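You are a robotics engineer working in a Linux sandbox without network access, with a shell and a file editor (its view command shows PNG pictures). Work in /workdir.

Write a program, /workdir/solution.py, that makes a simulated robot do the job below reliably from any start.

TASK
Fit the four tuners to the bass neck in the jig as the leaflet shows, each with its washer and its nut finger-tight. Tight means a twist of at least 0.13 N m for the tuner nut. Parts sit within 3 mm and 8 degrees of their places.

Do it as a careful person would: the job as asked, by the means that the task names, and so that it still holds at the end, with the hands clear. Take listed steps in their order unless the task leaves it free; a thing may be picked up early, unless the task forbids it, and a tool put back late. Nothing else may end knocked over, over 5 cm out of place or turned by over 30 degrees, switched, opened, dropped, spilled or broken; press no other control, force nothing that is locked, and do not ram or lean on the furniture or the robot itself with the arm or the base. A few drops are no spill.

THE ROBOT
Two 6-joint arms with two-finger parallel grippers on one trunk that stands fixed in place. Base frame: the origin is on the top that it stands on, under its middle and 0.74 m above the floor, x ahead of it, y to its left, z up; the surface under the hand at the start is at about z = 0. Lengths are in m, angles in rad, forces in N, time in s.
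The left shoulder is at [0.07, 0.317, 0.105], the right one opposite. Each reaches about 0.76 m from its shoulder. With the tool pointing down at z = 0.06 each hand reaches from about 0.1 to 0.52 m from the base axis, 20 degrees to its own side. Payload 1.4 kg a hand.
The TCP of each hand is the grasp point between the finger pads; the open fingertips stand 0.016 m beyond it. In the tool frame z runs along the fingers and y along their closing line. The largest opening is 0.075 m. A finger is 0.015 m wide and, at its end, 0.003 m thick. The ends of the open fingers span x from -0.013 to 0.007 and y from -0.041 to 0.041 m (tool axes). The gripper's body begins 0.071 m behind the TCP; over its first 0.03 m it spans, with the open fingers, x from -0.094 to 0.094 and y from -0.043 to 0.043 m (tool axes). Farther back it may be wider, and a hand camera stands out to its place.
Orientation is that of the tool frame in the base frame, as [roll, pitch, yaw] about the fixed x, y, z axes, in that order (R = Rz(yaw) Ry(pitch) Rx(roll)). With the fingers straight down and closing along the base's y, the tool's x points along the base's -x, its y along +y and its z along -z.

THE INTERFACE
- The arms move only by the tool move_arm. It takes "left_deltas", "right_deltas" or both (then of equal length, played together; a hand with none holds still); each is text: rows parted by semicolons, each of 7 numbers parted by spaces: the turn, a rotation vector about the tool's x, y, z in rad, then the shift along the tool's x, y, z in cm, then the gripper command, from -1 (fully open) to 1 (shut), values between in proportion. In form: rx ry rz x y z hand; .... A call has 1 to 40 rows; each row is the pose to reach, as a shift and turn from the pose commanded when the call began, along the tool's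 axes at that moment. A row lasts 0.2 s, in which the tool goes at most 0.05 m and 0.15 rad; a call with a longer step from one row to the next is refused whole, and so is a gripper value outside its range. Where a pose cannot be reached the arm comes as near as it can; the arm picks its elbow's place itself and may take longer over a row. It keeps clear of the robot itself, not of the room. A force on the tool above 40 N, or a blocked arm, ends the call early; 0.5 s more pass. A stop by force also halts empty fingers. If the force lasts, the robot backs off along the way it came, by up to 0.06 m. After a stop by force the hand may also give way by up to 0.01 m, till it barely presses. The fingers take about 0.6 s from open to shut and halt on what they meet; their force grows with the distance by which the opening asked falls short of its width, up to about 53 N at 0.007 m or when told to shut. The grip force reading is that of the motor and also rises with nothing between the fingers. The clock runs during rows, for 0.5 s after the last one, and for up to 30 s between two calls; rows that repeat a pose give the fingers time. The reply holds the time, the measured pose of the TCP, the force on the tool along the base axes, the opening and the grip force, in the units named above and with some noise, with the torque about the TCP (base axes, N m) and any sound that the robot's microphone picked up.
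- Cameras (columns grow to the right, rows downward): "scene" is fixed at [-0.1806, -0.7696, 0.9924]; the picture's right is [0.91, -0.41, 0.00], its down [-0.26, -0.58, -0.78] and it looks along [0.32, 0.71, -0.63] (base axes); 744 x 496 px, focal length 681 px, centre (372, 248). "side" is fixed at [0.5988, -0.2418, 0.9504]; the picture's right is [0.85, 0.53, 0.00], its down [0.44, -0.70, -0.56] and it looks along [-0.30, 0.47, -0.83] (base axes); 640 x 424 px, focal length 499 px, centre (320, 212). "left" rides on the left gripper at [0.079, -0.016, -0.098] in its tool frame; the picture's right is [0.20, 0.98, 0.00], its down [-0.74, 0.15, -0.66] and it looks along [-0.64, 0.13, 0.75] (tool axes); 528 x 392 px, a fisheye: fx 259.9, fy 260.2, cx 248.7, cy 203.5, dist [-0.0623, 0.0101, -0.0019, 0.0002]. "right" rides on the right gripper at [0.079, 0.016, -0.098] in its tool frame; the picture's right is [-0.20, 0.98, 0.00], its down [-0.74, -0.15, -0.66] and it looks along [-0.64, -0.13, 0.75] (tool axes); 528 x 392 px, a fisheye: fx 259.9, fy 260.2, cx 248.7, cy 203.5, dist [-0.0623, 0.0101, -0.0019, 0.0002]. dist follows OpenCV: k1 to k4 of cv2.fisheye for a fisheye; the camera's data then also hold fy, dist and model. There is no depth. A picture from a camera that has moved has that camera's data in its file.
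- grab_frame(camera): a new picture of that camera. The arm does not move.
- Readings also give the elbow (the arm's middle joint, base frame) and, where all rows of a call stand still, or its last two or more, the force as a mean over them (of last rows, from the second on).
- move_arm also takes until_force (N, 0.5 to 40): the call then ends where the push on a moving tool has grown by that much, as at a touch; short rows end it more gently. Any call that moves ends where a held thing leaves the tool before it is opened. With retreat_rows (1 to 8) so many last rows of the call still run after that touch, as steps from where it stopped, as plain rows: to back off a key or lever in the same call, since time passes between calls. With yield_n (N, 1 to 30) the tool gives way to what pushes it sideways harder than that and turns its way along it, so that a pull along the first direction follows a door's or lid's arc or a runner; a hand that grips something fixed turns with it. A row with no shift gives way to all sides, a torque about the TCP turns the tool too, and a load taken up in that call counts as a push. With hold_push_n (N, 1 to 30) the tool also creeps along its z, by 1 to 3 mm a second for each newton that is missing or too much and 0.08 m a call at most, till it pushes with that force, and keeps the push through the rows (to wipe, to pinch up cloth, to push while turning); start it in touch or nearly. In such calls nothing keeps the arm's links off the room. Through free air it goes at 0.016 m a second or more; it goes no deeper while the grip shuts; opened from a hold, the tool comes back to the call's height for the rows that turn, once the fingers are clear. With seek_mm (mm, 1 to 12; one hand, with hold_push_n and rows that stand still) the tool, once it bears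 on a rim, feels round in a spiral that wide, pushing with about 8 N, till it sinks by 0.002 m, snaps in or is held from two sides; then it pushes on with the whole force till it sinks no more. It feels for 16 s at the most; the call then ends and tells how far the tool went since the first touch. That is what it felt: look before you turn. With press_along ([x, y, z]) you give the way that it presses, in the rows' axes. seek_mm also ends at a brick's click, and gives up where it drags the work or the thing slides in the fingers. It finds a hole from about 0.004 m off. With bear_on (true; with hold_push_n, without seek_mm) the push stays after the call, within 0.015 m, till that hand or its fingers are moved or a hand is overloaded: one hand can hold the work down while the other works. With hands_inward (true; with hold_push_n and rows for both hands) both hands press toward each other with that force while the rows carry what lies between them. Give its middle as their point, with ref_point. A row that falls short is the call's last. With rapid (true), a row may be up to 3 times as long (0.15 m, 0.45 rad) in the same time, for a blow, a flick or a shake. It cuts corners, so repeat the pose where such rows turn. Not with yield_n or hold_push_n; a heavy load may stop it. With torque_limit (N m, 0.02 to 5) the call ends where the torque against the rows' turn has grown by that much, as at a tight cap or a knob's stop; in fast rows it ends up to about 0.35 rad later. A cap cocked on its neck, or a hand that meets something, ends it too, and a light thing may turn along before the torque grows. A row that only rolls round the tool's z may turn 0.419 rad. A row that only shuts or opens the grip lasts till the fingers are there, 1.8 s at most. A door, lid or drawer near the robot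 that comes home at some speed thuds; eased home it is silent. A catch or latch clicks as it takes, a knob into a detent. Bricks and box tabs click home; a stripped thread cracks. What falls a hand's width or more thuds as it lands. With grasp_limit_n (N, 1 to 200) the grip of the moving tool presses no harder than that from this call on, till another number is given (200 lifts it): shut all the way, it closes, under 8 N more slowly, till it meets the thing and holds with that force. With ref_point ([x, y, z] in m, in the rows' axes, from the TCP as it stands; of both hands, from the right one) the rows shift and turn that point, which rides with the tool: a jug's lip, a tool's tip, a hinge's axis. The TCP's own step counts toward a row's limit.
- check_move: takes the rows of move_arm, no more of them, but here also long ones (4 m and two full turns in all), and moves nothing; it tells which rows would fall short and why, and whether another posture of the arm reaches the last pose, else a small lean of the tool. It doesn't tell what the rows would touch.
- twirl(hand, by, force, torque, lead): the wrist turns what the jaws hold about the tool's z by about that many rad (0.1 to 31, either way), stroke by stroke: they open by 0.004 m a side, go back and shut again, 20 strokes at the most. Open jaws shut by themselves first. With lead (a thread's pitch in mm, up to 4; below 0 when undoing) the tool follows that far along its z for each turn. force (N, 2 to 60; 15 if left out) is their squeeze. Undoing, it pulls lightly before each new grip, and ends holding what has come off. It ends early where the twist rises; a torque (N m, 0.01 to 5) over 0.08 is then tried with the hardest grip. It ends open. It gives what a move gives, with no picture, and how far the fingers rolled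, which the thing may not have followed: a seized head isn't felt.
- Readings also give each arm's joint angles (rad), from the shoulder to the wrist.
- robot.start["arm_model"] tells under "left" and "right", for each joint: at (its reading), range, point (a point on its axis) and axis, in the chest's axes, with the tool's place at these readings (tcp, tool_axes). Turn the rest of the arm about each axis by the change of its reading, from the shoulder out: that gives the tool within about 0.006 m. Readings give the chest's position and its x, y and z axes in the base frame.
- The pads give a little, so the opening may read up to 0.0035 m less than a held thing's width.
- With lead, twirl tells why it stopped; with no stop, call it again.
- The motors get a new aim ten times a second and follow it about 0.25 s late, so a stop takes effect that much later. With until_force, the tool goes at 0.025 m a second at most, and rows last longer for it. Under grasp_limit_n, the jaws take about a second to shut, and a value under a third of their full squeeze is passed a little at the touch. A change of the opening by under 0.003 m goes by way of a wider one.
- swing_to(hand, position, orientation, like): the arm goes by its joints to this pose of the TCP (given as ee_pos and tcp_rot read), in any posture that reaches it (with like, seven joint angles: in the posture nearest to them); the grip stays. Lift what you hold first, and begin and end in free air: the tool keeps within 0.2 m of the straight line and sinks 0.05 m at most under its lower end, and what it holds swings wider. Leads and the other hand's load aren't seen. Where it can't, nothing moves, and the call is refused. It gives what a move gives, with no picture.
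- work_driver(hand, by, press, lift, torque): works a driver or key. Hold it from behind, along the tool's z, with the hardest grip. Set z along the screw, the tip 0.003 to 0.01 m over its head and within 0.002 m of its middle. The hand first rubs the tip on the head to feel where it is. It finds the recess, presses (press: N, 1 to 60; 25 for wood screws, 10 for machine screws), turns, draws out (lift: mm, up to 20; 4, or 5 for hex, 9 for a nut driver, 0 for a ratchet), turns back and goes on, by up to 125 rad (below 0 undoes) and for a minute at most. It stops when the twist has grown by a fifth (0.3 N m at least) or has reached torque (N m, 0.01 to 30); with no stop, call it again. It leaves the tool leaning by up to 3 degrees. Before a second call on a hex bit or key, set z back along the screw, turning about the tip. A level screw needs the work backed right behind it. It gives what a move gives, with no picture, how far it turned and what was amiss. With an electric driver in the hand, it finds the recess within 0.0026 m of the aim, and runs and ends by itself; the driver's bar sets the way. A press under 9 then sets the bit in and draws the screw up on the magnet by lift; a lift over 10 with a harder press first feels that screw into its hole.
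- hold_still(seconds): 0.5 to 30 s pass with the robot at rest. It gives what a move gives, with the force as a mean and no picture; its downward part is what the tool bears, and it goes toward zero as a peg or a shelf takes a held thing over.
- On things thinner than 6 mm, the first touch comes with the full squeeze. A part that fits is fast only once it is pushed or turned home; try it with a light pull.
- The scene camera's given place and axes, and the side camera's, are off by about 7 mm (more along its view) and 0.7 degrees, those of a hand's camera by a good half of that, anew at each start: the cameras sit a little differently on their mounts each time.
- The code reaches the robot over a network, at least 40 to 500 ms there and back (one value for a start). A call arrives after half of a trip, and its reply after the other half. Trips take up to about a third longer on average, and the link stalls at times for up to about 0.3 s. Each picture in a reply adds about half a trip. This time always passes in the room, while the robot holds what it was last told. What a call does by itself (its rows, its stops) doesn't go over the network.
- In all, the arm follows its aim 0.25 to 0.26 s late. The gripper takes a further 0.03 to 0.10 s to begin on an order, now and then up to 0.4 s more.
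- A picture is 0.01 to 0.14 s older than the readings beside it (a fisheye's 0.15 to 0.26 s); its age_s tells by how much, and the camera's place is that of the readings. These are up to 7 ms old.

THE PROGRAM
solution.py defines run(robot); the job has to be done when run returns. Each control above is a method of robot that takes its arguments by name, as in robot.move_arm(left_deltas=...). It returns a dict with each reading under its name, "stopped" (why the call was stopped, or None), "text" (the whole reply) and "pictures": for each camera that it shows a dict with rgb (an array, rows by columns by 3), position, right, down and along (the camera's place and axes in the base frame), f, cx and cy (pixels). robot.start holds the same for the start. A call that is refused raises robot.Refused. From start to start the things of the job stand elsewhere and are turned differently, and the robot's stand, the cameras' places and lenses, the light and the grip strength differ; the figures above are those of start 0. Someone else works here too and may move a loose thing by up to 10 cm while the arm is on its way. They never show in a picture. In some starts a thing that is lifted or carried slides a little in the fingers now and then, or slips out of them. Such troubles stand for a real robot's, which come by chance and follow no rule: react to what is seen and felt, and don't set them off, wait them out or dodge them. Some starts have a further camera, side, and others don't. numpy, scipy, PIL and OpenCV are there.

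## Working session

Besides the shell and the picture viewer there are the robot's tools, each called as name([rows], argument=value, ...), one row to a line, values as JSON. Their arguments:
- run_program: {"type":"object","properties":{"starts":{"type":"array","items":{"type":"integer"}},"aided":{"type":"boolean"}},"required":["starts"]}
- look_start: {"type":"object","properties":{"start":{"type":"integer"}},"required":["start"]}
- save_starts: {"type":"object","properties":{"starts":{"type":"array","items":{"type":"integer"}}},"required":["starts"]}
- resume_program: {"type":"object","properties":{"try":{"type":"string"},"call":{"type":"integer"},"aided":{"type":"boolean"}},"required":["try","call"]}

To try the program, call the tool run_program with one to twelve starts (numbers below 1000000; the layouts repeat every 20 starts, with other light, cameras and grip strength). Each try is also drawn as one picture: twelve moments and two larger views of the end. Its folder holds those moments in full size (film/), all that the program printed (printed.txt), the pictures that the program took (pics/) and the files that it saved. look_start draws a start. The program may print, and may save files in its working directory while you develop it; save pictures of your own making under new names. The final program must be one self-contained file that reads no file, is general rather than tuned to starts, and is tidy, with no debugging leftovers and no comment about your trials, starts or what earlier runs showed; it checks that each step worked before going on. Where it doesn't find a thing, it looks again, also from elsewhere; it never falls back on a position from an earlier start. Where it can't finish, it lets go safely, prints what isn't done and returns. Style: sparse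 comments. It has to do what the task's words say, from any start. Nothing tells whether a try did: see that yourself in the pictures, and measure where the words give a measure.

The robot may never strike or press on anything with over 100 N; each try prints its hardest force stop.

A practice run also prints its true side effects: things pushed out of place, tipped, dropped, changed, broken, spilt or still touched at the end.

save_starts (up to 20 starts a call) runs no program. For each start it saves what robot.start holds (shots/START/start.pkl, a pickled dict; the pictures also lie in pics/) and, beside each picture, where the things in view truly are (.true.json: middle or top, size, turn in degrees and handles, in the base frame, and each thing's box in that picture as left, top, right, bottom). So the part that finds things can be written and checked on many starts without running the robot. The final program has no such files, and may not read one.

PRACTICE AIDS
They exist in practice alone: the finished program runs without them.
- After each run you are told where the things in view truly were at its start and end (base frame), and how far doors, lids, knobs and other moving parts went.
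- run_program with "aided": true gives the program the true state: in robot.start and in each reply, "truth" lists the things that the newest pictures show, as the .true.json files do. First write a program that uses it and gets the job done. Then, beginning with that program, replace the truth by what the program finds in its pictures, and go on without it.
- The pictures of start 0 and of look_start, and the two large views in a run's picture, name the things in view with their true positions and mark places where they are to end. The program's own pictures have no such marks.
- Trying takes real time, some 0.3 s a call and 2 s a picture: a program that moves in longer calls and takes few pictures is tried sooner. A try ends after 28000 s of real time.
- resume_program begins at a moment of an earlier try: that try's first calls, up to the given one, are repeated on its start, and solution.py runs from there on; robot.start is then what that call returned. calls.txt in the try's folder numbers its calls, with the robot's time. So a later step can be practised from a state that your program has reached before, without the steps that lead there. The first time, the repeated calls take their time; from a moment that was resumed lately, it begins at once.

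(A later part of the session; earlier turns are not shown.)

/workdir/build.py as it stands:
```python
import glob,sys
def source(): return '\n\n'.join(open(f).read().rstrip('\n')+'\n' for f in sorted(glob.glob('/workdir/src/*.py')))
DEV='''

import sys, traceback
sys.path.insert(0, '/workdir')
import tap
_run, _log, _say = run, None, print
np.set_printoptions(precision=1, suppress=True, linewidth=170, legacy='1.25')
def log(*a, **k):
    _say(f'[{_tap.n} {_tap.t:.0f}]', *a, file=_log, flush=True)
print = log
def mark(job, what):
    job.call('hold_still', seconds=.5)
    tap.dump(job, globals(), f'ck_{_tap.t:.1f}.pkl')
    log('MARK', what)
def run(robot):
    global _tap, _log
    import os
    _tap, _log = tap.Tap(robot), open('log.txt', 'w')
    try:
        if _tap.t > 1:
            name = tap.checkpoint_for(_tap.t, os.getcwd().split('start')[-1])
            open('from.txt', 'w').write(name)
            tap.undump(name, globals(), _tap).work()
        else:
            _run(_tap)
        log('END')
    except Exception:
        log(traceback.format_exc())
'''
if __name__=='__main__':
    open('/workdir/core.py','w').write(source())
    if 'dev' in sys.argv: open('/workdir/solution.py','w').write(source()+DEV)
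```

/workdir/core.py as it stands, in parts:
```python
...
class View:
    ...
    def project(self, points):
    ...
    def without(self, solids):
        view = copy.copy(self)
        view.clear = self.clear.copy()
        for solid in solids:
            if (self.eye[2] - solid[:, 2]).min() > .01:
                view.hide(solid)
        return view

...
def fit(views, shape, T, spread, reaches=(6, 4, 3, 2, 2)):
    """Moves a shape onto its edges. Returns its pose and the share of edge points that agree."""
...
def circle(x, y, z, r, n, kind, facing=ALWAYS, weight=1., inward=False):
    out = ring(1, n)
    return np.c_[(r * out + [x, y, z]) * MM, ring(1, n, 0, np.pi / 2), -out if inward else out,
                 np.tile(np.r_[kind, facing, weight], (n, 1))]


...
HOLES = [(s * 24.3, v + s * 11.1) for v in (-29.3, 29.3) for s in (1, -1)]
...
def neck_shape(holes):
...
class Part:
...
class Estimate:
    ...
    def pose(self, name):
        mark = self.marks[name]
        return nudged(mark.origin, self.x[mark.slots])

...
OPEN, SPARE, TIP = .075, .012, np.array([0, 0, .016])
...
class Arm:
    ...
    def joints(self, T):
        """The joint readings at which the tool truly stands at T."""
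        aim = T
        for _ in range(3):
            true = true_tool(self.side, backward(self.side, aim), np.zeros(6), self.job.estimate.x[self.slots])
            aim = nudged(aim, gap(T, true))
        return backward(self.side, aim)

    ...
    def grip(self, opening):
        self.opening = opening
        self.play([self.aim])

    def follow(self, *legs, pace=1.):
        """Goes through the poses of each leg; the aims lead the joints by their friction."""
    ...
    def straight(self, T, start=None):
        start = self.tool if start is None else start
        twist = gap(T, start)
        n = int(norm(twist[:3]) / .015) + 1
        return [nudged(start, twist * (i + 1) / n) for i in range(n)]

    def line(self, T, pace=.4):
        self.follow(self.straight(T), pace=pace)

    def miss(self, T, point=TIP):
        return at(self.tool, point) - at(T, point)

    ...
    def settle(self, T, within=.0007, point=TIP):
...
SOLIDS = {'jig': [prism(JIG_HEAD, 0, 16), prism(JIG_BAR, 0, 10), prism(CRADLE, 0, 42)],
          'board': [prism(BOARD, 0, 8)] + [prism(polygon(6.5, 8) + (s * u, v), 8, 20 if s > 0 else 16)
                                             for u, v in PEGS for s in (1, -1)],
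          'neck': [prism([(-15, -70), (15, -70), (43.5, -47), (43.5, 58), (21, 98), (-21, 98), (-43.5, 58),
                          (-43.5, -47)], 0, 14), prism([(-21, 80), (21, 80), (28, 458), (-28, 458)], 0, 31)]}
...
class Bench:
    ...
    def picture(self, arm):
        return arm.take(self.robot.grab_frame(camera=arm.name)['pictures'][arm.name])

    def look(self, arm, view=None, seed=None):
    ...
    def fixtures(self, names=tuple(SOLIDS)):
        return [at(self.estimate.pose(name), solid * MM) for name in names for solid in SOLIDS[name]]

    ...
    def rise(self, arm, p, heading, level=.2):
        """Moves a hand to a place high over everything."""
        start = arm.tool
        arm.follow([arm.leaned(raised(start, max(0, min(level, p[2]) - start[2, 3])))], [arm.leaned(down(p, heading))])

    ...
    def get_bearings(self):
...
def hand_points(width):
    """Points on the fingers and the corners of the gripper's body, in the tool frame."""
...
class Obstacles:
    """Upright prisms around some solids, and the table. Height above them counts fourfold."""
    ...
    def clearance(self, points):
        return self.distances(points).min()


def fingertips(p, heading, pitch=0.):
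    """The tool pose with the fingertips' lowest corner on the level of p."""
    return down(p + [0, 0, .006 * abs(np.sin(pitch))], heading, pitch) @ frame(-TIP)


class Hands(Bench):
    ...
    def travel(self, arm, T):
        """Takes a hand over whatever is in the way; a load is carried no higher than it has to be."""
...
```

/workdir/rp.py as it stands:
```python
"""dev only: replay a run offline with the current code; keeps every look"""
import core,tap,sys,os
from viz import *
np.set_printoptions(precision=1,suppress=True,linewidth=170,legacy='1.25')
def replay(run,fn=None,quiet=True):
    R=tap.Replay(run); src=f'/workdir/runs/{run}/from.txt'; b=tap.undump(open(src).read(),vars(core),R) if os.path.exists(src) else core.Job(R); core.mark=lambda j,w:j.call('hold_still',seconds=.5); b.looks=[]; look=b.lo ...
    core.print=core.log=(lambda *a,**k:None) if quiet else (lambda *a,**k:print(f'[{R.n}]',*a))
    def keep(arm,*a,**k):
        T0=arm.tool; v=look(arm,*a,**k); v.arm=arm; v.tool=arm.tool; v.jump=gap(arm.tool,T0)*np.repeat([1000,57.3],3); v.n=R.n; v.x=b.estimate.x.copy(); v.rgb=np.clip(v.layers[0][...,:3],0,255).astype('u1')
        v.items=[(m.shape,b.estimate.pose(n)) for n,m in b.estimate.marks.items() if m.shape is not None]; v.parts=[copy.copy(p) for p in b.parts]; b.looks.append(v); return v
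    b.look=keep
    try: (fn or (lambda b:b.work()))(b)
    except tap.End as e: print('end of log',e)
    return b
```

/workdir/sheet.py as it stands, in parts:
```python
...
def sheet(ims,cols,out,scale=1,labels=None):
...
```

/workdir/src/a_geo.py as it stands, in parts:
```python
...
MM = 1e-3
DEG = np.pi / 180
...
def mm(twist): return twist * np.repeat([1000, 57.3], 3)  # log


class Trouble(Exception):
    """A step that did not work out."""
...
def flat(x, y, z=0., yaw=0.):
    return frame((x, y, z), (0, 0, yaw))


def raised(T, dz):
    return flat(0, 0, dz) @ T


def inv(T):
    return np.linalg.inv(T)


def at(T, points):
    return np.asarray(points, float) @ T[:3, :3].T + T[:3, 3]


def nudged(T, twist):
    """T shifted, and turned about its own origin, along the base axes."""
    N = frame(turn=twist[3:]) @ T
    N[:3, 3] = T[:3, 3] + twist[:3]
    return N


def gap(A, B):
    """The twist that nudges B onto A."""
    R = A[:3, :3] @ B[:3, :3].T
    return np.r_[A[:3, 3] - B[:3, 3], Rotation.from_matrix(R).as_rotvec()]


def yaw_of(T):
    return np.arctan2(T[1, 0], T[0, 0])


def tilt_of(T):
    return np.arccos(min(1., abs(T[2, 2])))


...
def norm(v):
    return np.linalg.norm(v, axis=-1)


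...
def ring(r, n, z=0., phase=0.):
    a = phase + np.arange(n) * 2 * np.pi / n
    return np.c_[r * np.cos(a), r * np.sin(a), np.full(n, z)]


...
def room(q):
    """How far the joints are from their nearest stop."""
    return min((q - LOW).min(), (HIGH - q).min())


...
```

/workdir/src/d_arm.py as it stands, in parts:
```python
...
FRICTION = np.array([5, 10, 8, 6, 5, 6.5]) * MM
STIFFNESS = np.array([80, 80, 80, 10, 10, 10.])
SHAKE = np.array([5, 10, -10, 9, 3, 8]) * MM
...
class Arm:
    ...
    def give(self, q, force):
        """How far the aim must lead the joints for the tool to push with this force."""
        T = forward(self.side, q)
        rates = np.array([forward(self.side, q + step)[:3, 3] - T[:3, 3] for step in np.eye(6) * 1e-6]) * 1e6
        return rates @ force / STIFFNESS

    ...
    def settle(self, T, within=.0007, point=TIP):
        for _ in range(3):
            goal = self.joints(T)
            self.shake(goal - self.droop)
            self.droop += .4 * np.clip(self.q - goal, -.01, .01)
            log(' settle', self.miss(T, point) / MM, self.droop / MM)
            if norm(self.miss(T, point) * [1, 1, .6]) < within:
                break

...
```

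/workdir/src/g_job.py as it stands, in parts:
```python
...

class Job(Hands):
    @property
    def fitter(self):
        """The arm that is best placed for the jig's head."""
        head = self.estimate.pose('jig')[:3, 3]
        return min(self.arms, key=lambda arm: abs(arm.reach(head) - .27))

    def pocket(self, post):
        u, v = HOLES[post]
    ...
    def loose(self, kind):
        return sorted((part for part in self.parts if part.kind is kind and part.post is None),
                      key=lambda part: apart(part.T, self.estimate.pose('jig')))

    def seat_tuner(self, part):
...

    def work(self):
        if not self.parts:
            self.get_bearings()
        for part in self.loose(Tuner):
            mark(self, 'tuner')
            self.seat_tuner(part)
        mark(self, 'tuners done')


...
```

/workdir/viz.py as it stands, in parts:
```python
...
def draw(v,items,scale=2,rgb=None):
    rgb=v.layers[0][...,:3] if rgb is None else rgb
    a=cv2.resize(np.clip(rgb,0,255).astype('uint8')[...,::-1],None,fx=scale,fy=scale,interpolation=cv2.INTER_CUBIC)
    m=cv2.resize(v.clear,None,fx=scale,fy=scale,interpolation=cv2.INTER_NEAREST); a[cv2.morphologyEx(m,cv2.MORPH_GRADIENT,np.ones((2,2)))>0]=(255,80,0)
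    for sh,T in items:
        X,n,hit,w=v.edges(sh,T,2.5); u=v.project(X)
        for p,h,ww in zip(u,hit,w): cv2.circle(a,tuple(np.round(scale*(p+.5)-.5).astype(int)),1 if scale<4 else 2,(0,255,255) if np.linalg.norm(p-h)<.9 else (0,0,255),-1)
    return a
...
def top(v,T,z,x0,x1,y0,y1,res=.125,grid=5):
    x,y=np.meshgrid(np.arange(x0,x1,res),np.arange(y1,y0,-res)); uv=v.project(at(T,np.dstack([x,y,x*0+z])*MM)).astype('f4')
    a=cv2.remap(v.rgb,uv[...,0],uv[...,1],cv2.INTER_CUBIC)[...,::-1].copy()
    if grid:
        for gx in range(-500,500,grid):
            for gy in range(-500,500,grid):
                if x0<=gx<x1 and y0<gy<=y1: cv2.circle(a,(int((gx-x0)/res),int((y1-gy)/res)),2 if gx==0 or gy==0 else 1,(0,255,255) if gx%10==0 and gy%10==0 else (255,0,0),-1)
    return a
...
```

View /workdir/runs/010_start16/film/11_349s.png

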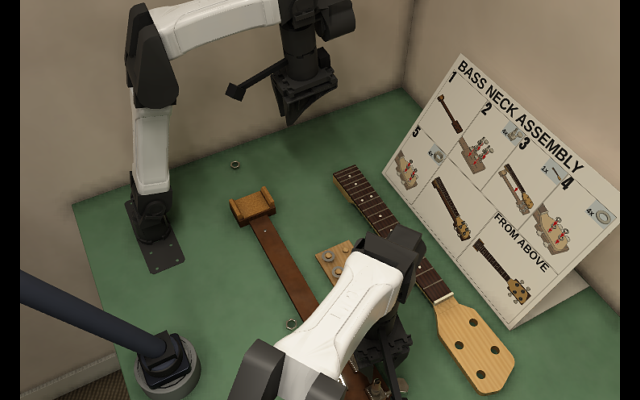

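```bash
cd /workdir && python - <<'E'
import re
s=open('src/g_job.py').read()
s=s.replace('''    def work(self):
        if not self.parts:
            self.get_bearings()
        for part in self.loose(Tuner):
            mark(self, 'tuner')
            self.seat_tuner(part)
        mark(self, 'tuners done')
''','''    def neck_grasp(self, arm):
        """The tool pose on the neck's shaft with which the whole way is easiest."""
        start, goal = self.estimate.pose('neck'), raised(self.estimate.pose('jig'), NECK_SEAT)
        way = start, raised(start, CARRY), raised(goal, CARRY - NECK_SEAT), goal
        obstacles, points = Obstacles(self.fixtures(['jig', 'board']) + self.solids()), hand_points(Neck.width + SPARE)
        best = (np.inf, None)
        for shift in (0, -.01, .01, -.02, .02):
            for pitch in np.arange(0, 46, 5) * DEG:
                grasp = fingertips(np.array([0, BALANCE + shift, .004]), -np.pi / 2, pitch)
                slack = min(room(arm.joints(T @ grasp)) for T in way)
                clear = min(obstacles.clearance(at(T @ grasp, points)) for T in (start, goal))
                if slack > .05 and clear > .002:
                    best = min(best, (2 * pitch + 40 * abs(shift) + 6 * max(.2 - slack, 0), grasp), key=lambda pair: pair[0])
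        log('neck grasp', best[0], best[1][:3, 3] / MM, tilt_of(best[1]) / DEG)
        return best[1]

    def lift_neck(self):
        arm, eye, jig = self.left, self.right, self.estimate.pose('jig')
        eye.opening = .004
        self.rise(eye, at(jig, (.035, -.01, .14)), yaw_of(jig))
        self.look(eye)
        grasp = self.neck_grasp(arm)
        arm.opening = Neck.width + SPARE + .004
        self.travel(arm, raised(self.estimate.pose('neck') @ grasp, .04))
        self.look(arm)
        T = self.estimate.pose('neck') @ grasp
        arm.line(raised(T, .008))
        arm.settle(T, .0015)
        self.look(arm)
        arm.hold = inv(arm.tool) @ self.estimate.pose('neck')
        arm.grip(0)
        log(' grip', arm.width / MM, arm.miss(T) / MM, arm.force)
        arm.part = neck = Part(Neck, self.estimate.pose('neck'))
        self.picture(arm)
        arm.line(raised(T, .02), .3)
        log(' up', mm(gap(arm.tool, raised(T, .02))), arm.force, (arm.q - arm.aim) / MM)
        arm.settle(raised(T, .02), .002)
        log(' up', mm(gap(arm.tool, raised(T, .02))), arm.force, (arm.q - arm.aim) / MM)
        self.picture(arm)
        over = raised(jig, CARRY) @ inv(arm.hold)
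        arm.follow(arm.straight(raised(T, CARRY)), arm.straight(over, raised(T, CARRY)), pace=.4)
        log(' over', mm(gap(arm.tool, over)), arm.force, (arm.q - arm.aim) / MM)
        arm.settle(over, .002)
        log(' over', mm(gap(arm.tool, over)), arm.force, (arm.q - arm.aim) / MM)
        self.picture(arm)
        self.picture(eye)

    def work(self):
        if not self.parts:
            self.get_bearings()
        for part in self.loose(Tuner):
            mark(self, 'tuner')
            self.seat_tuner(part)
        self.lift_neck()
        mark(self, 'over')
''')
s=s.replace('''class Job(Hands):''','''NECK_SEAT, POST_TOP, CARRY, BALANCE = .023, .066, .08, .2


class Neck:
    name, width, solids = 'neck', .045, SOLIDS['neck']


class Job(Hands):''')
open('src/g_job.py','w').write(s)
E
python build.py dev && grep -n "hold_still" runs/010_start16/calls.txt runs/010_start15/calls.txt | tail -12
```

```text
runs/010_start16/calls.txt:27:27 47.4 s hold_still
runs/010_start16/calls.txt:55:55 121.2 s hold_still
runs/010_start16/calls.txt:84:84 203.1 s hold_still
runs/010_start16/calls.txt:110:110 270.4 s hold_still
runs/010_start16/calls.txt:138:138 349.4 s hold_still
runs/010_start15/calls.txt:27:27 47.1 s hold_still
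runs/010_start15/calls.txt:53:53 118.9 s hold_still
runs/010_start15/calls.txt:79:79 188.7 s hold_still
runs/010_start15/calls.txt:105:105 257.4 s hold_still
runs/010_start15/calls.txt:131:131 326.8 s hold_still
```

resume_program(try="010_start16", call=138)

```text
start 16: the program ran to its end; ended at 399 s after 21 calls; force stops 0; side effects: bass neck is still touched; picture: runs/011_start16/film.png
truly, at the start (base frame, m): bass neck middle [0.473, -0.016, 0.016], turned -89.0 degrees; bass tuner middle [0.376, 0.358, 0.027], turned -88.0 degrees; tuner washer middle [0.338, 0.075, 0.016], turned 90.0 degrees; bass tuner middle [0.352, 0.273, 0.027], turned -88.0 degrees; tuner washer middle [0.338, 0.035, 0.016], turned 90.0 degrees; bass tuner middle [0.305, 0.148, 0.027], turned -156.0 degrees; tuner washer middle [0.338, -0.005, 0.016], turned 90.0 degrees; bass tuner middle [0.535, 0.319, 0.027], turned 25.0 degrees; tuner washer middle [0.338, -0.045, 0.016], turned 90.0 degrees; tuner nut middle [0.296, -0.034, 0.004], turned 172.0 degrees; tuner nut middle [0.272, 0.387, 0.004], turned 148.0 degrees; tuner nut middle [0.344, -0.093, 0.004], turned -166.0 degrees; tuner nut middle [0.216, -0.015, 0.004], turned 96.0 degrees; scrap tray middle [0.392, -0.395, 0.016], turned -90.0 degrees; blown tube middle [0.247, -0.405, 0.052], turned -90.0 degrees; tube rest middle [0.247, -0.405, 0.01], turned -90.0 degrees
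truly, at the end (base frame, m): bass neck middle [0.256, 0.015, 0.077], turned -90.0 degrees; bass tuner middle [0.286, -0.138, 0.052], turned -90.0 degrees; tuner washer middle [0.338, 0.075, 0.016], turned 90.0 degrees; bass tuner middle [0.213, -0.206, 0.039], turned 90.0 degrees; tuner washer middle [0.338, 0.035, 0.016], turned 90.0 degrees; bass tuner middle [0.203, -0.15, 0.036], turned 93.0 degrees; tuner washer middle [0.338, -0.005, 0.016], turned 90.0 degrees; bass tuner middle [0.299, -0.196, 0.044], turned -90.0 degrees; tuner washer middle [0.338, -0.045, 0.016], turned 90.0 degrees; tuner nut middle [0.296, -0.034, 0.004], turned 172.0 degrees; tuner nut middle [0.344, -0.093, 0.004], turned -166.0 degrees; tuner nut middle [0.216, -0.015, 0.004], turned 96.0 degrees; peg board middle [0.357, 0.015, 0.01], turned -90.0 degrees; blown tube middle [0.247, -0.405, 0.052], turned -90.0 degrees; tube rest middle [0.247, -0.405, 0.01], turned -90.0 degrees; scrap tray middle [0.392, -0.395, 0.016], turned -90.0 degrees
```

```bash
cd /workdir && cat runs/011_start16/log.txt; ls runs/011_start16/pics
```

```text
[2 354] look right {'board', 'jig', 'neck'}  [ 0.2  0.2  0.1  0.  -0.1 -0. ]
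[2 354] neck grasp 0.8726646259971648 [ -0.  206.8  21. ] 25.000000000000004
[4 359] look left set() {'board', 'jig', 'neck'} [0. 0. 0. 0. 0. 0.]
[6 366]  settle [1.6 1.5 0.3] [-1.2  0.3  4.  -2.3  0.2 -0. ]
[7 369]  settle [-0.2 -1.2  2. ] [-0.4 -0.9  3.1 -1.9  0.2  0.1]
[8 373]  settle [ 0.4 -0.3  1.1] [-0.5 -1.3  2.4 -1.6 -0.4 -0.5]
[9 373] look left {'board', 'neck'}  [-1.1  0.2 -2.3  0.2  0.5  0. ]
[10 374]  grip 44.4 [-0.6 -0.3 -1.3] [ 1.5 -1.1  1. ]
[12 377]  up [-2.2  2.1 -4.2  0.7  0.9  0.1] [-0.6  0.3 -3.4] [ 0.5 16.4  8.7  5.1  2.   2. ]
[13 381]  settle [-3.2  1.  -4.7] [ 0.3  1.6  3.2  1.5  0.7 -0.3]
[14 384]  settle [-1.2  3.2 -4.6] [-0.6  4.6  4.1  4.1  1.1 -0.1]
[15 388]  settle [-1.7  2.9 -4.8] [-1.1  7.2  5.7  6.1  1.7  0.7]
[15 388]  up [-1.5  2.7 -4.7  0.6  0.8  0.3] [-0.9  0.5 -2.6] [-1.8 11.2  7.9  9.1  2.6  1.7]
[17 394]  over [ 1.  -1.1 -2.   0.  -0.1  0.1] [ 3.  -1.4 -2.3] [-3.3 23.6 -0.5  3.9 -1.3 -3.3]
[18 397]  settle [-0.  -1.  -2.5] [-0.8  9.   7.4  2.6  0.7  0.1]
[18 397]  over [ 0.  -1.  -2.5 -0.   0.1 -0.2] [ 1.  -0.3 -3. ] [-0.2 11.8 10.1 -2.7 -0.8 -0.8]
[21 399] MARK over
[21 399] END
173_right.json
173_right.png
175_left.json
175_left.png
181_left.json
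181_left.png
183_left.json
183_left.png
189_left.json
189_left.png
192_left.json
192_left.png
193_right.json
193_right.png
```

View /workdir/runs/011_start16/film.png

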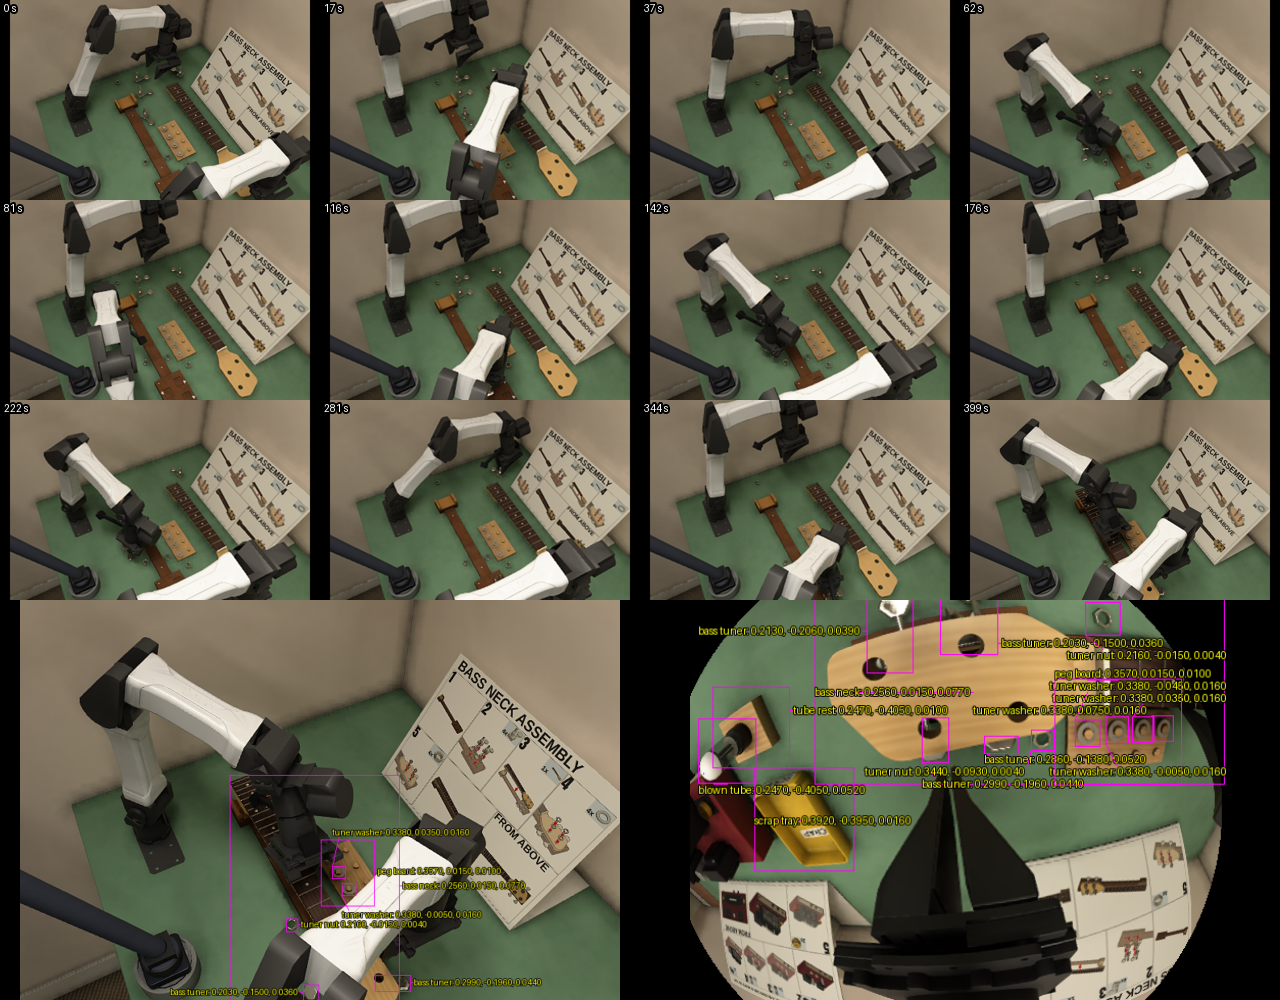

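```bash
cd /workdir && cat sheet.py | head -30; python - <<'E'
import cv2,numpy as np
P='runs/011_start16/pics/'
im=[cv2.imread(P+n+'.png') for n in ('175_left','181_left','183_left','189_left','192_left','193_right')]
cv2.imwrite('v/a.png',np.vstack([np.hstack(im[:3]),np.hstack(im[3:])]))
E
```

```text
import sys,pickle,cv2,numpy as np
def pics(run,cam=None):
    L=pickle.load(open(f'runs/{run}/log.pkl','rb'))
    return [e for e in L if e['kind']=='pic' and cam in (None,e['hand'])]
def im(e): return e['pics'][e['hand']]['rgb'][...,::-1].copy()
def sheet(ims,cols,out,scale=1,labels=None):
    ims=[cv2.resize(a,None,fx=scale,fy=scale,interpolation=cv2.INTER_CUBIC) if scale!=1 else a.copy() for a in ims]
    H=max(a.shape[0] for a in ims); W=max(a.shape[1] for a in ims)
    ims=[cv2.copyMakeBorder(a,0,H-a.shape[0],0,W-a.shape[1],0) for a in ims]
    if labels:
        for a,l in zip(ims,labels): cv2.putText(a,str(l),(4,16),0,.55,(0,255,255),1)
    while len(ims)%cols: ims.append(ims[0]*0)
    cv2.imwrite(out,np.vstack([np.hstack(ims[i:i+cols]) for i in range(0,len(ims),cols)]))
```

View /workdir/v/a.png

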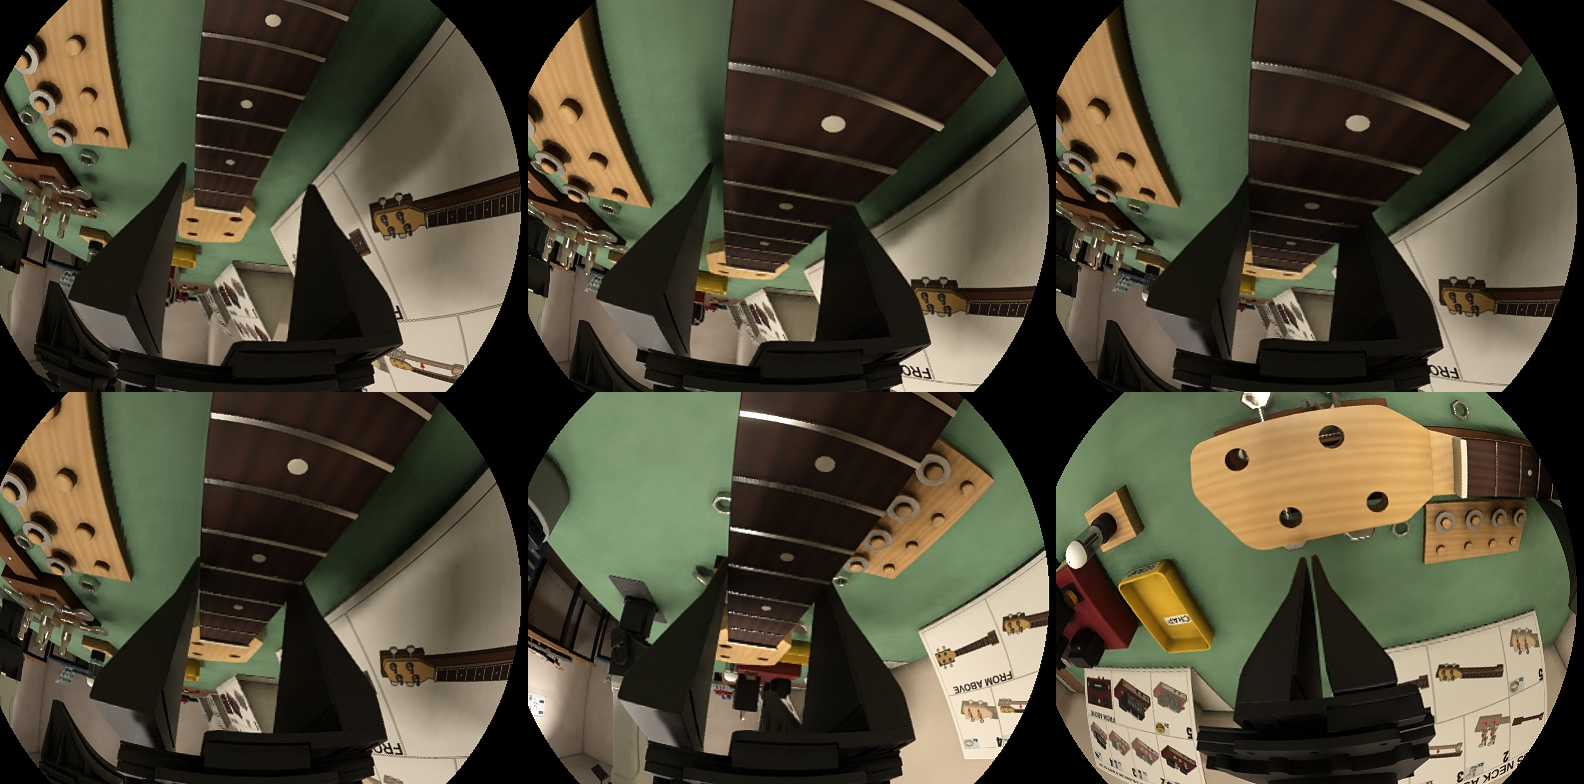

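```bash
cd /workdir && cat > tmp/nk.py <<'E'
import sys; sys.path.insert(0,'/workdir')
from rp import *
V=[]
def fn(b):
    pic=b.picture
    def keep(arm):
        v=pic(arm); V.append((arm,v.without(arm.solids()),arm.tool,b.left.tool,b.left.hold)); return v
    b.picture=keep
    b.work()
b=replay(sys.argv[1],fn)
ims=[]
for arm,v,tool,ltool,hold in V:
    if hold is None: continue
    best=(0,)
    for dz in np.arange(0,.03,.004):
      for pitch in (-.06,-.03,0,.03,.06):
        T0=nudged(ltool@hold@flat(0,.2),np.r_[0,0,-dz,pitch,0,0])@flat(0,-.2)
        T,a=fit([v],neck_shape(True),T0,(.005,.01,.01,.05,.05,.03),(10,8,6,4,3,2,2))
        if a>best[0]: best=(a,T)
    a,T=best
    print(arm.name,round(a,2),'vs grip at v=.2',mm(gap(T@flat(0,.2),ltool@hold@flat(0,.2))),'head',T[:3,3]/MM)
    ims.append(draw(v,[(neck_shape(True),T)],1))
sheet(ims,2,'v/a.png')
E
python tmp/nk.py 011_start16
```

```text
Traceback (most recent call last):
  File "/workdir/tmp/nk.py", line 20, in <module>
    a,T=best
    ^^^
ValueError: not enough values to unpack (expected 2, got 1)
```

```bash
cd /workdir && sed -i 's/b.left.tool,b.left.hold))/b.left.tool,b.left.hold if b.left.part else None))/; s/best=(0,)$/best=(-1,)/' tmp/nk.py && python tmp/nk.py 011_start16
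```

```text
left 0.85 vs grip at v=.2 [-1.   0.   0.3 -0.1  0.  -0.2] head [ 476.6 -221.     0.7]
left 0.85 vs grip at v=.2 [ -1.    1.4 -15.9  -0.4  -0.7   0.2] head [ 478.3 -215.6    0.8]
left 0.78 vs grip at v=.2 [ -0.9   1.  -15.9  -1.4  -0.5   0.3] head [ 255.8 -195.8   65.8]
right 0.86 vs grip at v=.2 [ -0.4  -0.8 -14.9  -1.8  -0.1   0.5] head [ 256.9 -197.5   68.2]
```

```bash
cd /workdir && cat > tmp/cr.py <<'E'
import sys; sys.path.insert(0,'/workdir')
from rp import *
b=replay('010_start15',lambda b:b.get_bearings())
J=b.estimate.pose('jig'); ims=[]
for v in b.looks:
    e=at(inv(J),v.eye)
    if abs(e[1]-.43)<.11:
        print(e/MM)
        for z in (23,42): ims.append(top(v,J,z,-55,55,385,475,.25,5))
sheet(ims[:6],2,'v/a.png')
E
python tmp/cr.py
```

```text
[  9.9 359.6 258.9]
[-131.5  460.3  257.7]
[ 40.4 490.4 255.7]
```

View /workdir/v/a.png

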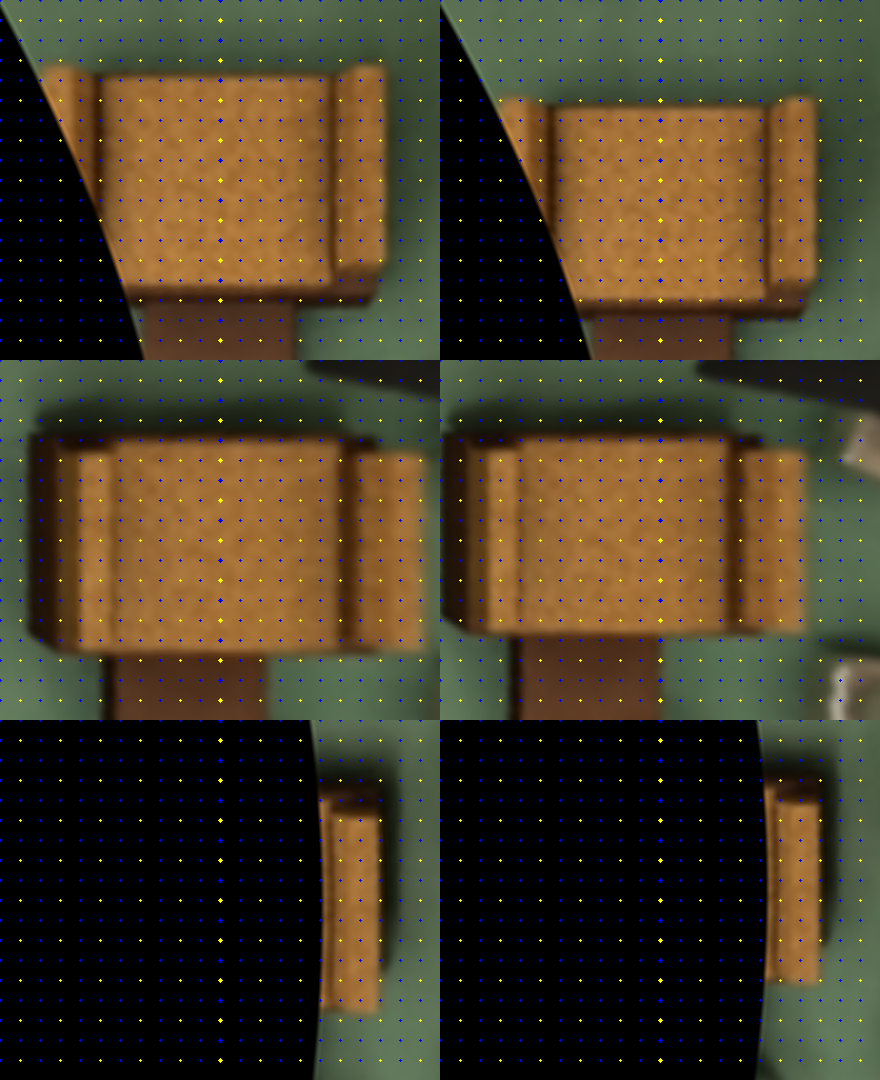

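```bash
cd /workdir && python - <<'E'
s=open('src/g_job.py').read()
a=s.index('    def lift_neck(self):'); b=s.index('    def work(self):')
s=s[:a]+'''    def sight_neck(self, eye):
        """Measures how the neck lies in the left hand. Returns how far it has slid."""
        arm, view = self.left, self.picture(eye).without(eye.solids())
        guess = arm.tool @ arm.hold
        T, agreement = max((fit([view], neck_shape(True), raised(guess, -dz), (.005, .01, .01, .05, .05, .03),
                                (10, 8, 6, 4, 3, 2, 2)) for dz in (-.005, 0, .007, .014, .021)), key=lambda pair: pair[1])
        log(' neck', eye.name, round(agreement, 2), mm(gap(T @ flat(0, BALANCE), guess @ flat(0, BALANCE))),
            'on jig', mm(gap(inv(self.estimate.pose('jig')) @ T, np.eye(4))), arm.force, arm.width / MM)
        if agreement < .4:
            raise Trouble('the neck is not to be seen')
        arm.part.T, arm.hold = T, inv(arm.tool) @ T
        return norm(at(T, (0, BALANCE, 0)) - at(guess, (0, BALANCE, 0)))

    def lift_neck(self):
        arm = self.left
        grasp = self.neck_grasp(arm)
        arm.opening = Neck.width + SPARE + .004
        self.travel(arm, raised(self.estimate.pose('neck') @ grasp, .04))
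        for _ in range(4):
            self.look(arm)
            T = self.estimate.pose('neck') @ grasp
            arm.line(raised(T, .008))
            arm.settle(T, .002)
            self.look(arm)
            neck, droop = Part(Neck, self.estimate.pose('neck')), arm.droop
            arm.hold = inv(arm.tool) @ neck.T
            arm.grip(0)
            log(' grip', arm.width / MM, arm.miss(T) / MM, arm.force)
            arm.part, arm.droop = neck, droop + arm.give(arm.q, [0, 0, -3.2])
            arm.line(raised(T, .025), .3)
            log(' up', mm(gap(arm.tool, raised(T, .025))), arm.force, (arm.q - arm.aim) / MM)
            if self.sight_neck(arm) < .005:
                return
            arm.line(raised(arm.tool, -neck.T[2, 3]), .3)
            arm.part, arm.droop = None, droop
            arm.grip(Neck.width + SPARE + .004)

    def set_neck(self):
        arm, eye, jig = self.left, self.right, self.estimate.pose('jig')
        eye.opening = .004
        self.rise(eye, at(jig, (.035, -.01, .15)), yaw_of(jig))
        self.look(eye)
        droop = arm.droop
        self.lift_neck()
        for places in ((raised(arm.part.T, .03), jig @ flat(.11, 0, .055)), (jig @ flat(.11, 0, .088), raised(jig, .088))):
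            up, over = (T @ inv(arm.hold) for T in places)
            arm.follow(arm.straight(up), arm.straight(over, up), pace=.4)
            self.sight_neck(arm)
        mark(self, 'over')
        self.lower_neck()

    def lower_neck(self):
        arm, eye, jig = self.left, self.right, self.estimate.pose('jig')
        self.sight_neck(eye)
        for level, tries in ((.072, 5), (.062, 1), (.052, 3), (.043, 2), (.033, 2), (.022, 3)):
            log('level', level)
            for _ in range(tries):
                arm.settle(raised(jig, level) @ inv(arm.hold), .001, arm.hold[:3, 3])
                self.sight_neck(eye)
                if norm(gap(arm.part.T, raised(jig, level))[:3] * [1, 1, .5]) < .001:
                    break
        arm.part = None
        arm.grip(Neck.width + SPARE + .004)
        arm.droop = np.array([0, 2, 1.5, 0, 0, 0]) * MM
        arm.line(raised(arm.tool, .05))
        self.picture(eye)
        self.picture(arm)
        mark(self, 'neck on')

'''+s[b:].replace('''        self.lift_neck()
        mark(self, 'over')
''','''        self.lower_neck() if self.left.part else self.set_neck()
''')
open('src/g_job.py','w').write(s)
s=open('src/d_arm.py').read().replace('[80, 80, 80, 10, 10, 10.]','[80, 80, 80, 30, 30, 30.]')
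s=s.replace("self.droop += .4 *","self.droop = self.droop + .4 *")
open('src/d_arm.py','w').write(s)
E
python build.py dev
```

```text
(no output)
```

resume_program(try="010_start16", call=138)

```text
start 16: the program ran to its end; ended at 519 s after 69 calls; force stops 0; side effects: none; picture: runs/012_start16/film.png
truly, at the start (base frame, m): bass neck middle [0.473, -0.016, 0.016], turned -89.0 degrees; bass tuner middle [0.376, 0.358, 0.027], turned -88.0 degrees; tuner washer middle [0.338, 0.075, 0.016], turned 90.0 degrees; bass tuner middle [0.352, 0.273, 0.027], turned -88.0 degrees; tuner washer middle [0.338, 0.035, 0.016], turned 90.0 degrees; bass tuner middle [0.305, 0.148, 0.027], turned -156.0 degrees; tuner washer middle [0.338, -0.005, 0.016], turned 90.0 degrees; bass tuner middle [0.535, 0.319, 0.027], turned 25.0 degrees; tuner washer middle [0.338, -0.045, 0.016], turned 90.0 degrees; tuner nut middle [0.296, -0.034, 0.004], turned 172.0 degrees; tuner nut middle [0.272, 0.387, 0.004], turned 148.0 degrees; tuner nut middle [0.344, -0.093, 0.004], turned -166.0 degrees; tuner nut middle [0.216, -0.015, 0.004], turned 96.0 degrees; scrap tray middle [0.392, -0.395, 0.016], turned -90.0 degrees; blown tube middle [0.247, -0.405, 0.052], turned -90.0 degrees; tube rest middle [0.247, -0.405, 0.01], turned -90.0 degrees
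truly, at the end (base frame, m): bass neck middle [0.258, 0.017, 0.042], turned -90.0 degrees; bass tuner middle [0.301, -0.137, 0.039], turned -90.0 degrees; tuner washer middle [0.338, 0.075, 0.016], turned 90.0 degrees; bass tuner middle [0.213, -0.205, 0.04], turned 90.0 degrees; tuner washer middle [0.338, 0.035, 0.016], turned 90.0 degrees; bass tuner middle [0.215, -0.143, 0.043], turned 81.0 degrees; tuner washer middle [0.338, -0.005, 0.016], turned 90.0 degrees; bass tuner middle [0.301, -0.195, 0.039], turned -90.0 degrees; tuner washer middle [0.338, -0.045, 0.016], turned 90.0 degrees; tuner nut middle [0.296, -0.034, 0.004], turned 172.0 degrees; tuner nut middle [0.272, 0.387, 0.004], turned 148.0 degrees; tuner nut middle [0.344, -0.093, 0.004], turned -166.0 degrees; tuner nut middle [0.216, -0.015, 0.004], turned 96.0 degrees; peg board middle [0.357, 0.015, 0.01], turned -90.0 degrees; blown tube middle [0.247, -0.405, 0.052], turned -90.0 degrees; tube rest middle [0.247, -0.405, 0.01], turned -90.0 degrees
```

```bash
cd /workdir && cat runs/012_start16/log.txt | cut -c1-190
```

```text
[2 354] look right {'neck', 'jig', 'board'}  [ 0.   0.1  0.1  0.  -0.  -0. ]
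[2 354] neck grasp 0.8726646259971648 [ -0.  206.8  21. ] 25.000000000000004
[4 359] look left set() {'neck', 'jig', 'board'} [0. 0. 0. 0. 0. 0.]
[6 365]  settle [-0.1 -0.2  1.7] [-0.   1.   0.4  1.9  0.4  0.8]
[7 365] look left {'neck', 'board'}  [-1.1  0.1 -2.2  0.2  0.5  0. ]
[8 367]  grip 44.3 [-0.9 -0.4 -0.4] [ 0.3 -0.2  0.3]
[9 369]  up [ 0.1  0.2 -0.6  0.2  0.   0.1] [-1.5  0.4 -5.1] [ 1.5 30.2 20.2  2.9  7.6  6.6]
[10 369]  neck left 0.82 [-1.5  0.3  0.4 -0.  -0.  -0.3] on jig [220.2 -32.1  25.5  -0.1  -0.3   0.7] [-1.5  0.4 -5.1] 44.3
[12 373]  neck left 0.78 [ 0.  -0.4 -0.1 -0.2 -0.1 -0.1] on jig [109.7   0.4  53.4   0.2   0.   -0.1] [ 3.1 -1.7 -2.6] 44.3
[14 378]  neck left 0.82 [-0.   0.3  0.   0.2  0.1  0.2] on jig [-1.4  1.4 87.5  0.4  0.  -0.2] [ 1.7 -1.7 -2.6] 44.3
[15 379] MARK over
[16 379]  neck right 0.85 [ 0.2 -1.2 -0.2 -0.5  1.1  0.2] on jig [-0.7  0.  89.3 -0.2  1.2 -0. ] [ 2.1 -1.6 -2.7] 44.3
[16 379] level 0.072
[17 383]  settle [1.2 1.4 0.4] [-0.6 19.8 11.8 10.8  3.7  1.3]
[18 387]  settle [1.  1.  0.8] [-0.9 18.2 11.3 12.1  4.   2. ]
[19 390]  settle [-0.1  0.9 -0.3] [-0.7 16.6 12.7 11.4  4.5  1.7]
[20 390]  neck right 0.84 [-0.8 -0.8  0.5  0.2 -0.1  0. ] on jig [-0.9  0.1 71.5  0.2 -0.2  0. ] [ 1.3 -0.9 -2.8] 44.3
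[20 390] level 0.062
[21 394]  settle [-1.8 -3.4  7.1] [-0.8 13.2 13.3  7.4  0.5 -0. ]
[22 398]  settle [-3.  -3.   5.5] [ 0.2 10.7 12.9  5.5 -3.4  0.3]
[23 402]  settle [-2.3 -3.   4.7] [-0.1 10.3 10.9  4.3 -7.4 -2.3]
[24 402]  neck right 0.86 [ 0.2 -0.9  0.2 -1.  -0.3  0.2] on jig [-1.8 -3.7 70.3 -1.7 -0.1 -0.5] [ 0.2 -0.3 -2.4] 44.3
[24 402] level 0.052
[25 405]  settle [-2.6 -2.9  6.8] [  0.    7.   10.7   2.4 -11.4  -2.5]
[26 409]  settle [-3.4 -3.3  3.4] [  0.6   6.9   9.9   0.5 -15.4  -3.1]
[27 413]  settle [-2.7 -2.8  2.8] [  0.9   6.8   9.5  -1.8 -18.9  -4.7]
[28 413]  neck right 0.88 [-0.3 -2.3  0.2 -4.6 -0.5  0.3] on jig [-2.1 -4.2 71.  -5.2 -0.2 -0.2] [-0.2  0.4 -2.8] 44.3
[29 417]  settle [-2.2 -4.2  6.6] [  0.5   5.2   8.8  -5.3 -22.9  -5.8]
[30 420]  settle [-2.  -3.6  5.2] [  0.8   3.6   8.3  -8.2 -26.9  -5.9]
[31 424]  settle [-1.8 -2.5  3.4] [  0.5   3.2   7.6  -9.8 -30.7  -7.1]
[32 424]  neck right 0.9 [-0.2 -1.7  0.8 -4.1 -0.5 -0. ] on jig [-2.3 -3.4 70.6 -4.8 -0.1 -0.4] [-1.2  0.2 -3.3] 44.3
[33 428]  settle [-2.6 -3.1  3.7] [  0.8   2.5   7.  -11.4 -34.7  -7.1]
[34 432]  settle [-2.4 -2.6  1.9] [  1.7   2.8   5.9 -12.4 -36.1  -7.3]
[35 435]  settle [ 0.3 -0.6 -0.9] [  1.2   4.    6.  -13.8 -35.9  -7.7]
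[36 435]  neck right 0.85 [-0.1 -1.3  0.5 -5.8 -0.7  0.1] on jig [ 0.5 -0.8 72.  -5.9 -0.4  0.1] [-0.4 -0.1 -2.3] 44.3
[36 435] level 0.043
[37 439]  settle [-4.  -2.1  8. ] [  2.3  -0.    2.4  -9.8 -37.8  -8.6]
[38 443]  settle [-1.7 -0.3  2.3] [  3.5  -1.   -0.8  -5.8 -34.6  -8.5]
[39 447]  settle [-1.5 -0.2  3. ] [  4.4  -3.8  -1.8  -3.8 -31.7  -8.4]
[40 447]  neck right 0.82 [ 0.4 -1.5  1.7 -5.2  0.2  0.3] on jig [-0.2 -0.9 65.8 -5.2 -0.1  0. ] [ 0.2 -1.7  2.4] 44.4
[41 451]  settle [ 0.4 -0.1  3.8] [  3.7  -6.3  -2.9  -2.1 -31.2  -7.1]
[42 454]  settle [ 0.3 -0.2  2.7] [  3.6  -7.   -6.1   1.6 -29.6  -5.5]
[43 458]  settle [0.5 0.  3.2] [  3.3  -8.9  -7.8   4.2 -28.1  -4. ]
[44 458]  neck right 0.76 [-0.1 -1.2  1.3 -5.2  0.  -0.2] on jig [-0.2 -0.4 65.7 -5.3  0.  -0. ] [-0.5 -1.2  3.7] 44.4
[44 458] level 0.033
[45 462]  settle [ 0.4  0.6 15. ] [  2.4 -12.9 -11.8   8.2 -26.9  -3.7]
[46 466]  settle [-0.6  0.4 14.3] [  2.2 -16.9 -15.8  12.2 -25.4  -3.7]
[47 470]  settle [-0.9  0.5 13.6] [  2.2 -20.9 -19.8  16.2 -24.   -3.6]
[48 470]  neck right 0.67 [ 0.6 -1.7  1.5 -5.1  0.1 -0.2] on jig [-0.9 -0.2 65.7 -5.6 -0.1 -0.3] [-0.6 -1.5  8.9] 44.4
[49 474]  settle [-0.3  1.8 -3.3] [  2.  -22.6 -15.8  12.2 -21.1  -3.3]
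[50 477]  settle [ 0.6  2.1 -5.7] [  1.5 -19.7 -12.9  10.3 -17.9  -3.3]
[51 481]  settle [ 0.6  1.7 -6.3] [  1.3 -15.7 -11.5   9.4 -14.2  -3. ]
[52 481]  neck right 0.55 [-0.4 -1.  -0.6 -2.2 -1.3  0.1] on jig [ 0.5  0.8 33.9 -1.5 -1.4  0.1] [ 0.9 -1.7  2.1] 44.4
[52 481] level 0.022
[53 485]  settle [1.  0.9 3.4] [  1.8 -18.9 -12.   11.9 -10.2  -0.6]
[54 488]  settle [0.8 0.9 0.2] [  2.8 -18.5 -14.7  15.9  -6.2   2.5]
[55 492]  settle [0.9 0.8 0.8] [  3.7 -19.  -16.1  18.7  -2.2   5.3]
[56 492]  neck right 0.49 [-1.7  0.6 10.7  1.1  0.5  0.3] on jig [ 0.4  1.5 29.4  1.6 -0.3  0.4] [ 0.7 -2.2  7.7] 44.4
[57 496]  settle [-0.1  0.8 13.5] [  3.9 -23.  -20.1  22.7  -0.4   7.8]
[58 500]  settle [ 0.2  1.1 14. ] [  3.5 -27.  -24.1  26.7   0.5   9.7]
[59 503]  settle [ 0.2  0.9 13.2] [  3.5 -31.  -28.1  30.7   1.9  12.4]
[60 503]  neck right 0.53 [  1.8  -0.  -11.9  -1.5  -0.1  -0.4] on jig [ 0.7  0.9 28.6 -1.9 -0.5 -0.1] [-0.2 -1.9 12.6] 44.4
[61 507]  settle [ 0.5  2.2 -0.4] [  2.4 -32.6 -24.7  29.4   3.6  10.8]
[62 511]  settle [ 0.1  2.2 -1. ] [  2.1 -33.6 -21.7  28.8   6.6  10. ]
[63 515]  settle [-0.4  1.8 -2. ] [  2.  -32.2 -21.6  30.7   9.2   9.1]
[64 515]  neck right 0.54 [-1.8 -0.4 10.4  0.5  0.1  0.7] on jig [ 0.4  1.5 28.8  1.1 -0.1  0.5] [ 0.6 -0.9  7.3] 44.4
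[69 519] MARK neck on
[69 519] END
```

```bash
cd /workdir && cat > tmp/nk2.py <<'E'
import sys; sys.path.insert(0,'/workdir')
from rp import *
V=[]
def fn(b):
    pic=b.picture
    def keep(arm):
        v=pic(arm); v.rgb=np.clip(v.layers[0][...,:3],0,255).astype('u1'); V.append((b.robot.n,arm,v)); return v
    b.picture=keep
    b.work()
b=replay(sys.argv[1],fn)
J=b.estimate.pose('jig'); ims=[]; L=[]
for n,arm,v in V:
    if n in map(int,sys.argv[2:]):
        a=cv2.resize(v.rgb[...,::-1],None,fx=3,fy=3,interpolation=cv2.INTER_CUBIC)
        for u,w in HOLES:
            for z,r in ((66,5),(47,7)):
                for p in v.project(at(J,(ring(r,10,z)+[u,w,0])*MM)): cv2.circle(a,tuple((3*(p+.5)-.5).round().astype(int)),1,(0,255,255) if z==66 else (255,0,255),-1)
        ims.append(a[:520,380:1160]); L.append(n)
sheet(ims,2,'v/a.png',labels=L)
E
python tmp/nk2.py 012_start16 2 20 24 40 52 67
```

```text
(no output)
```

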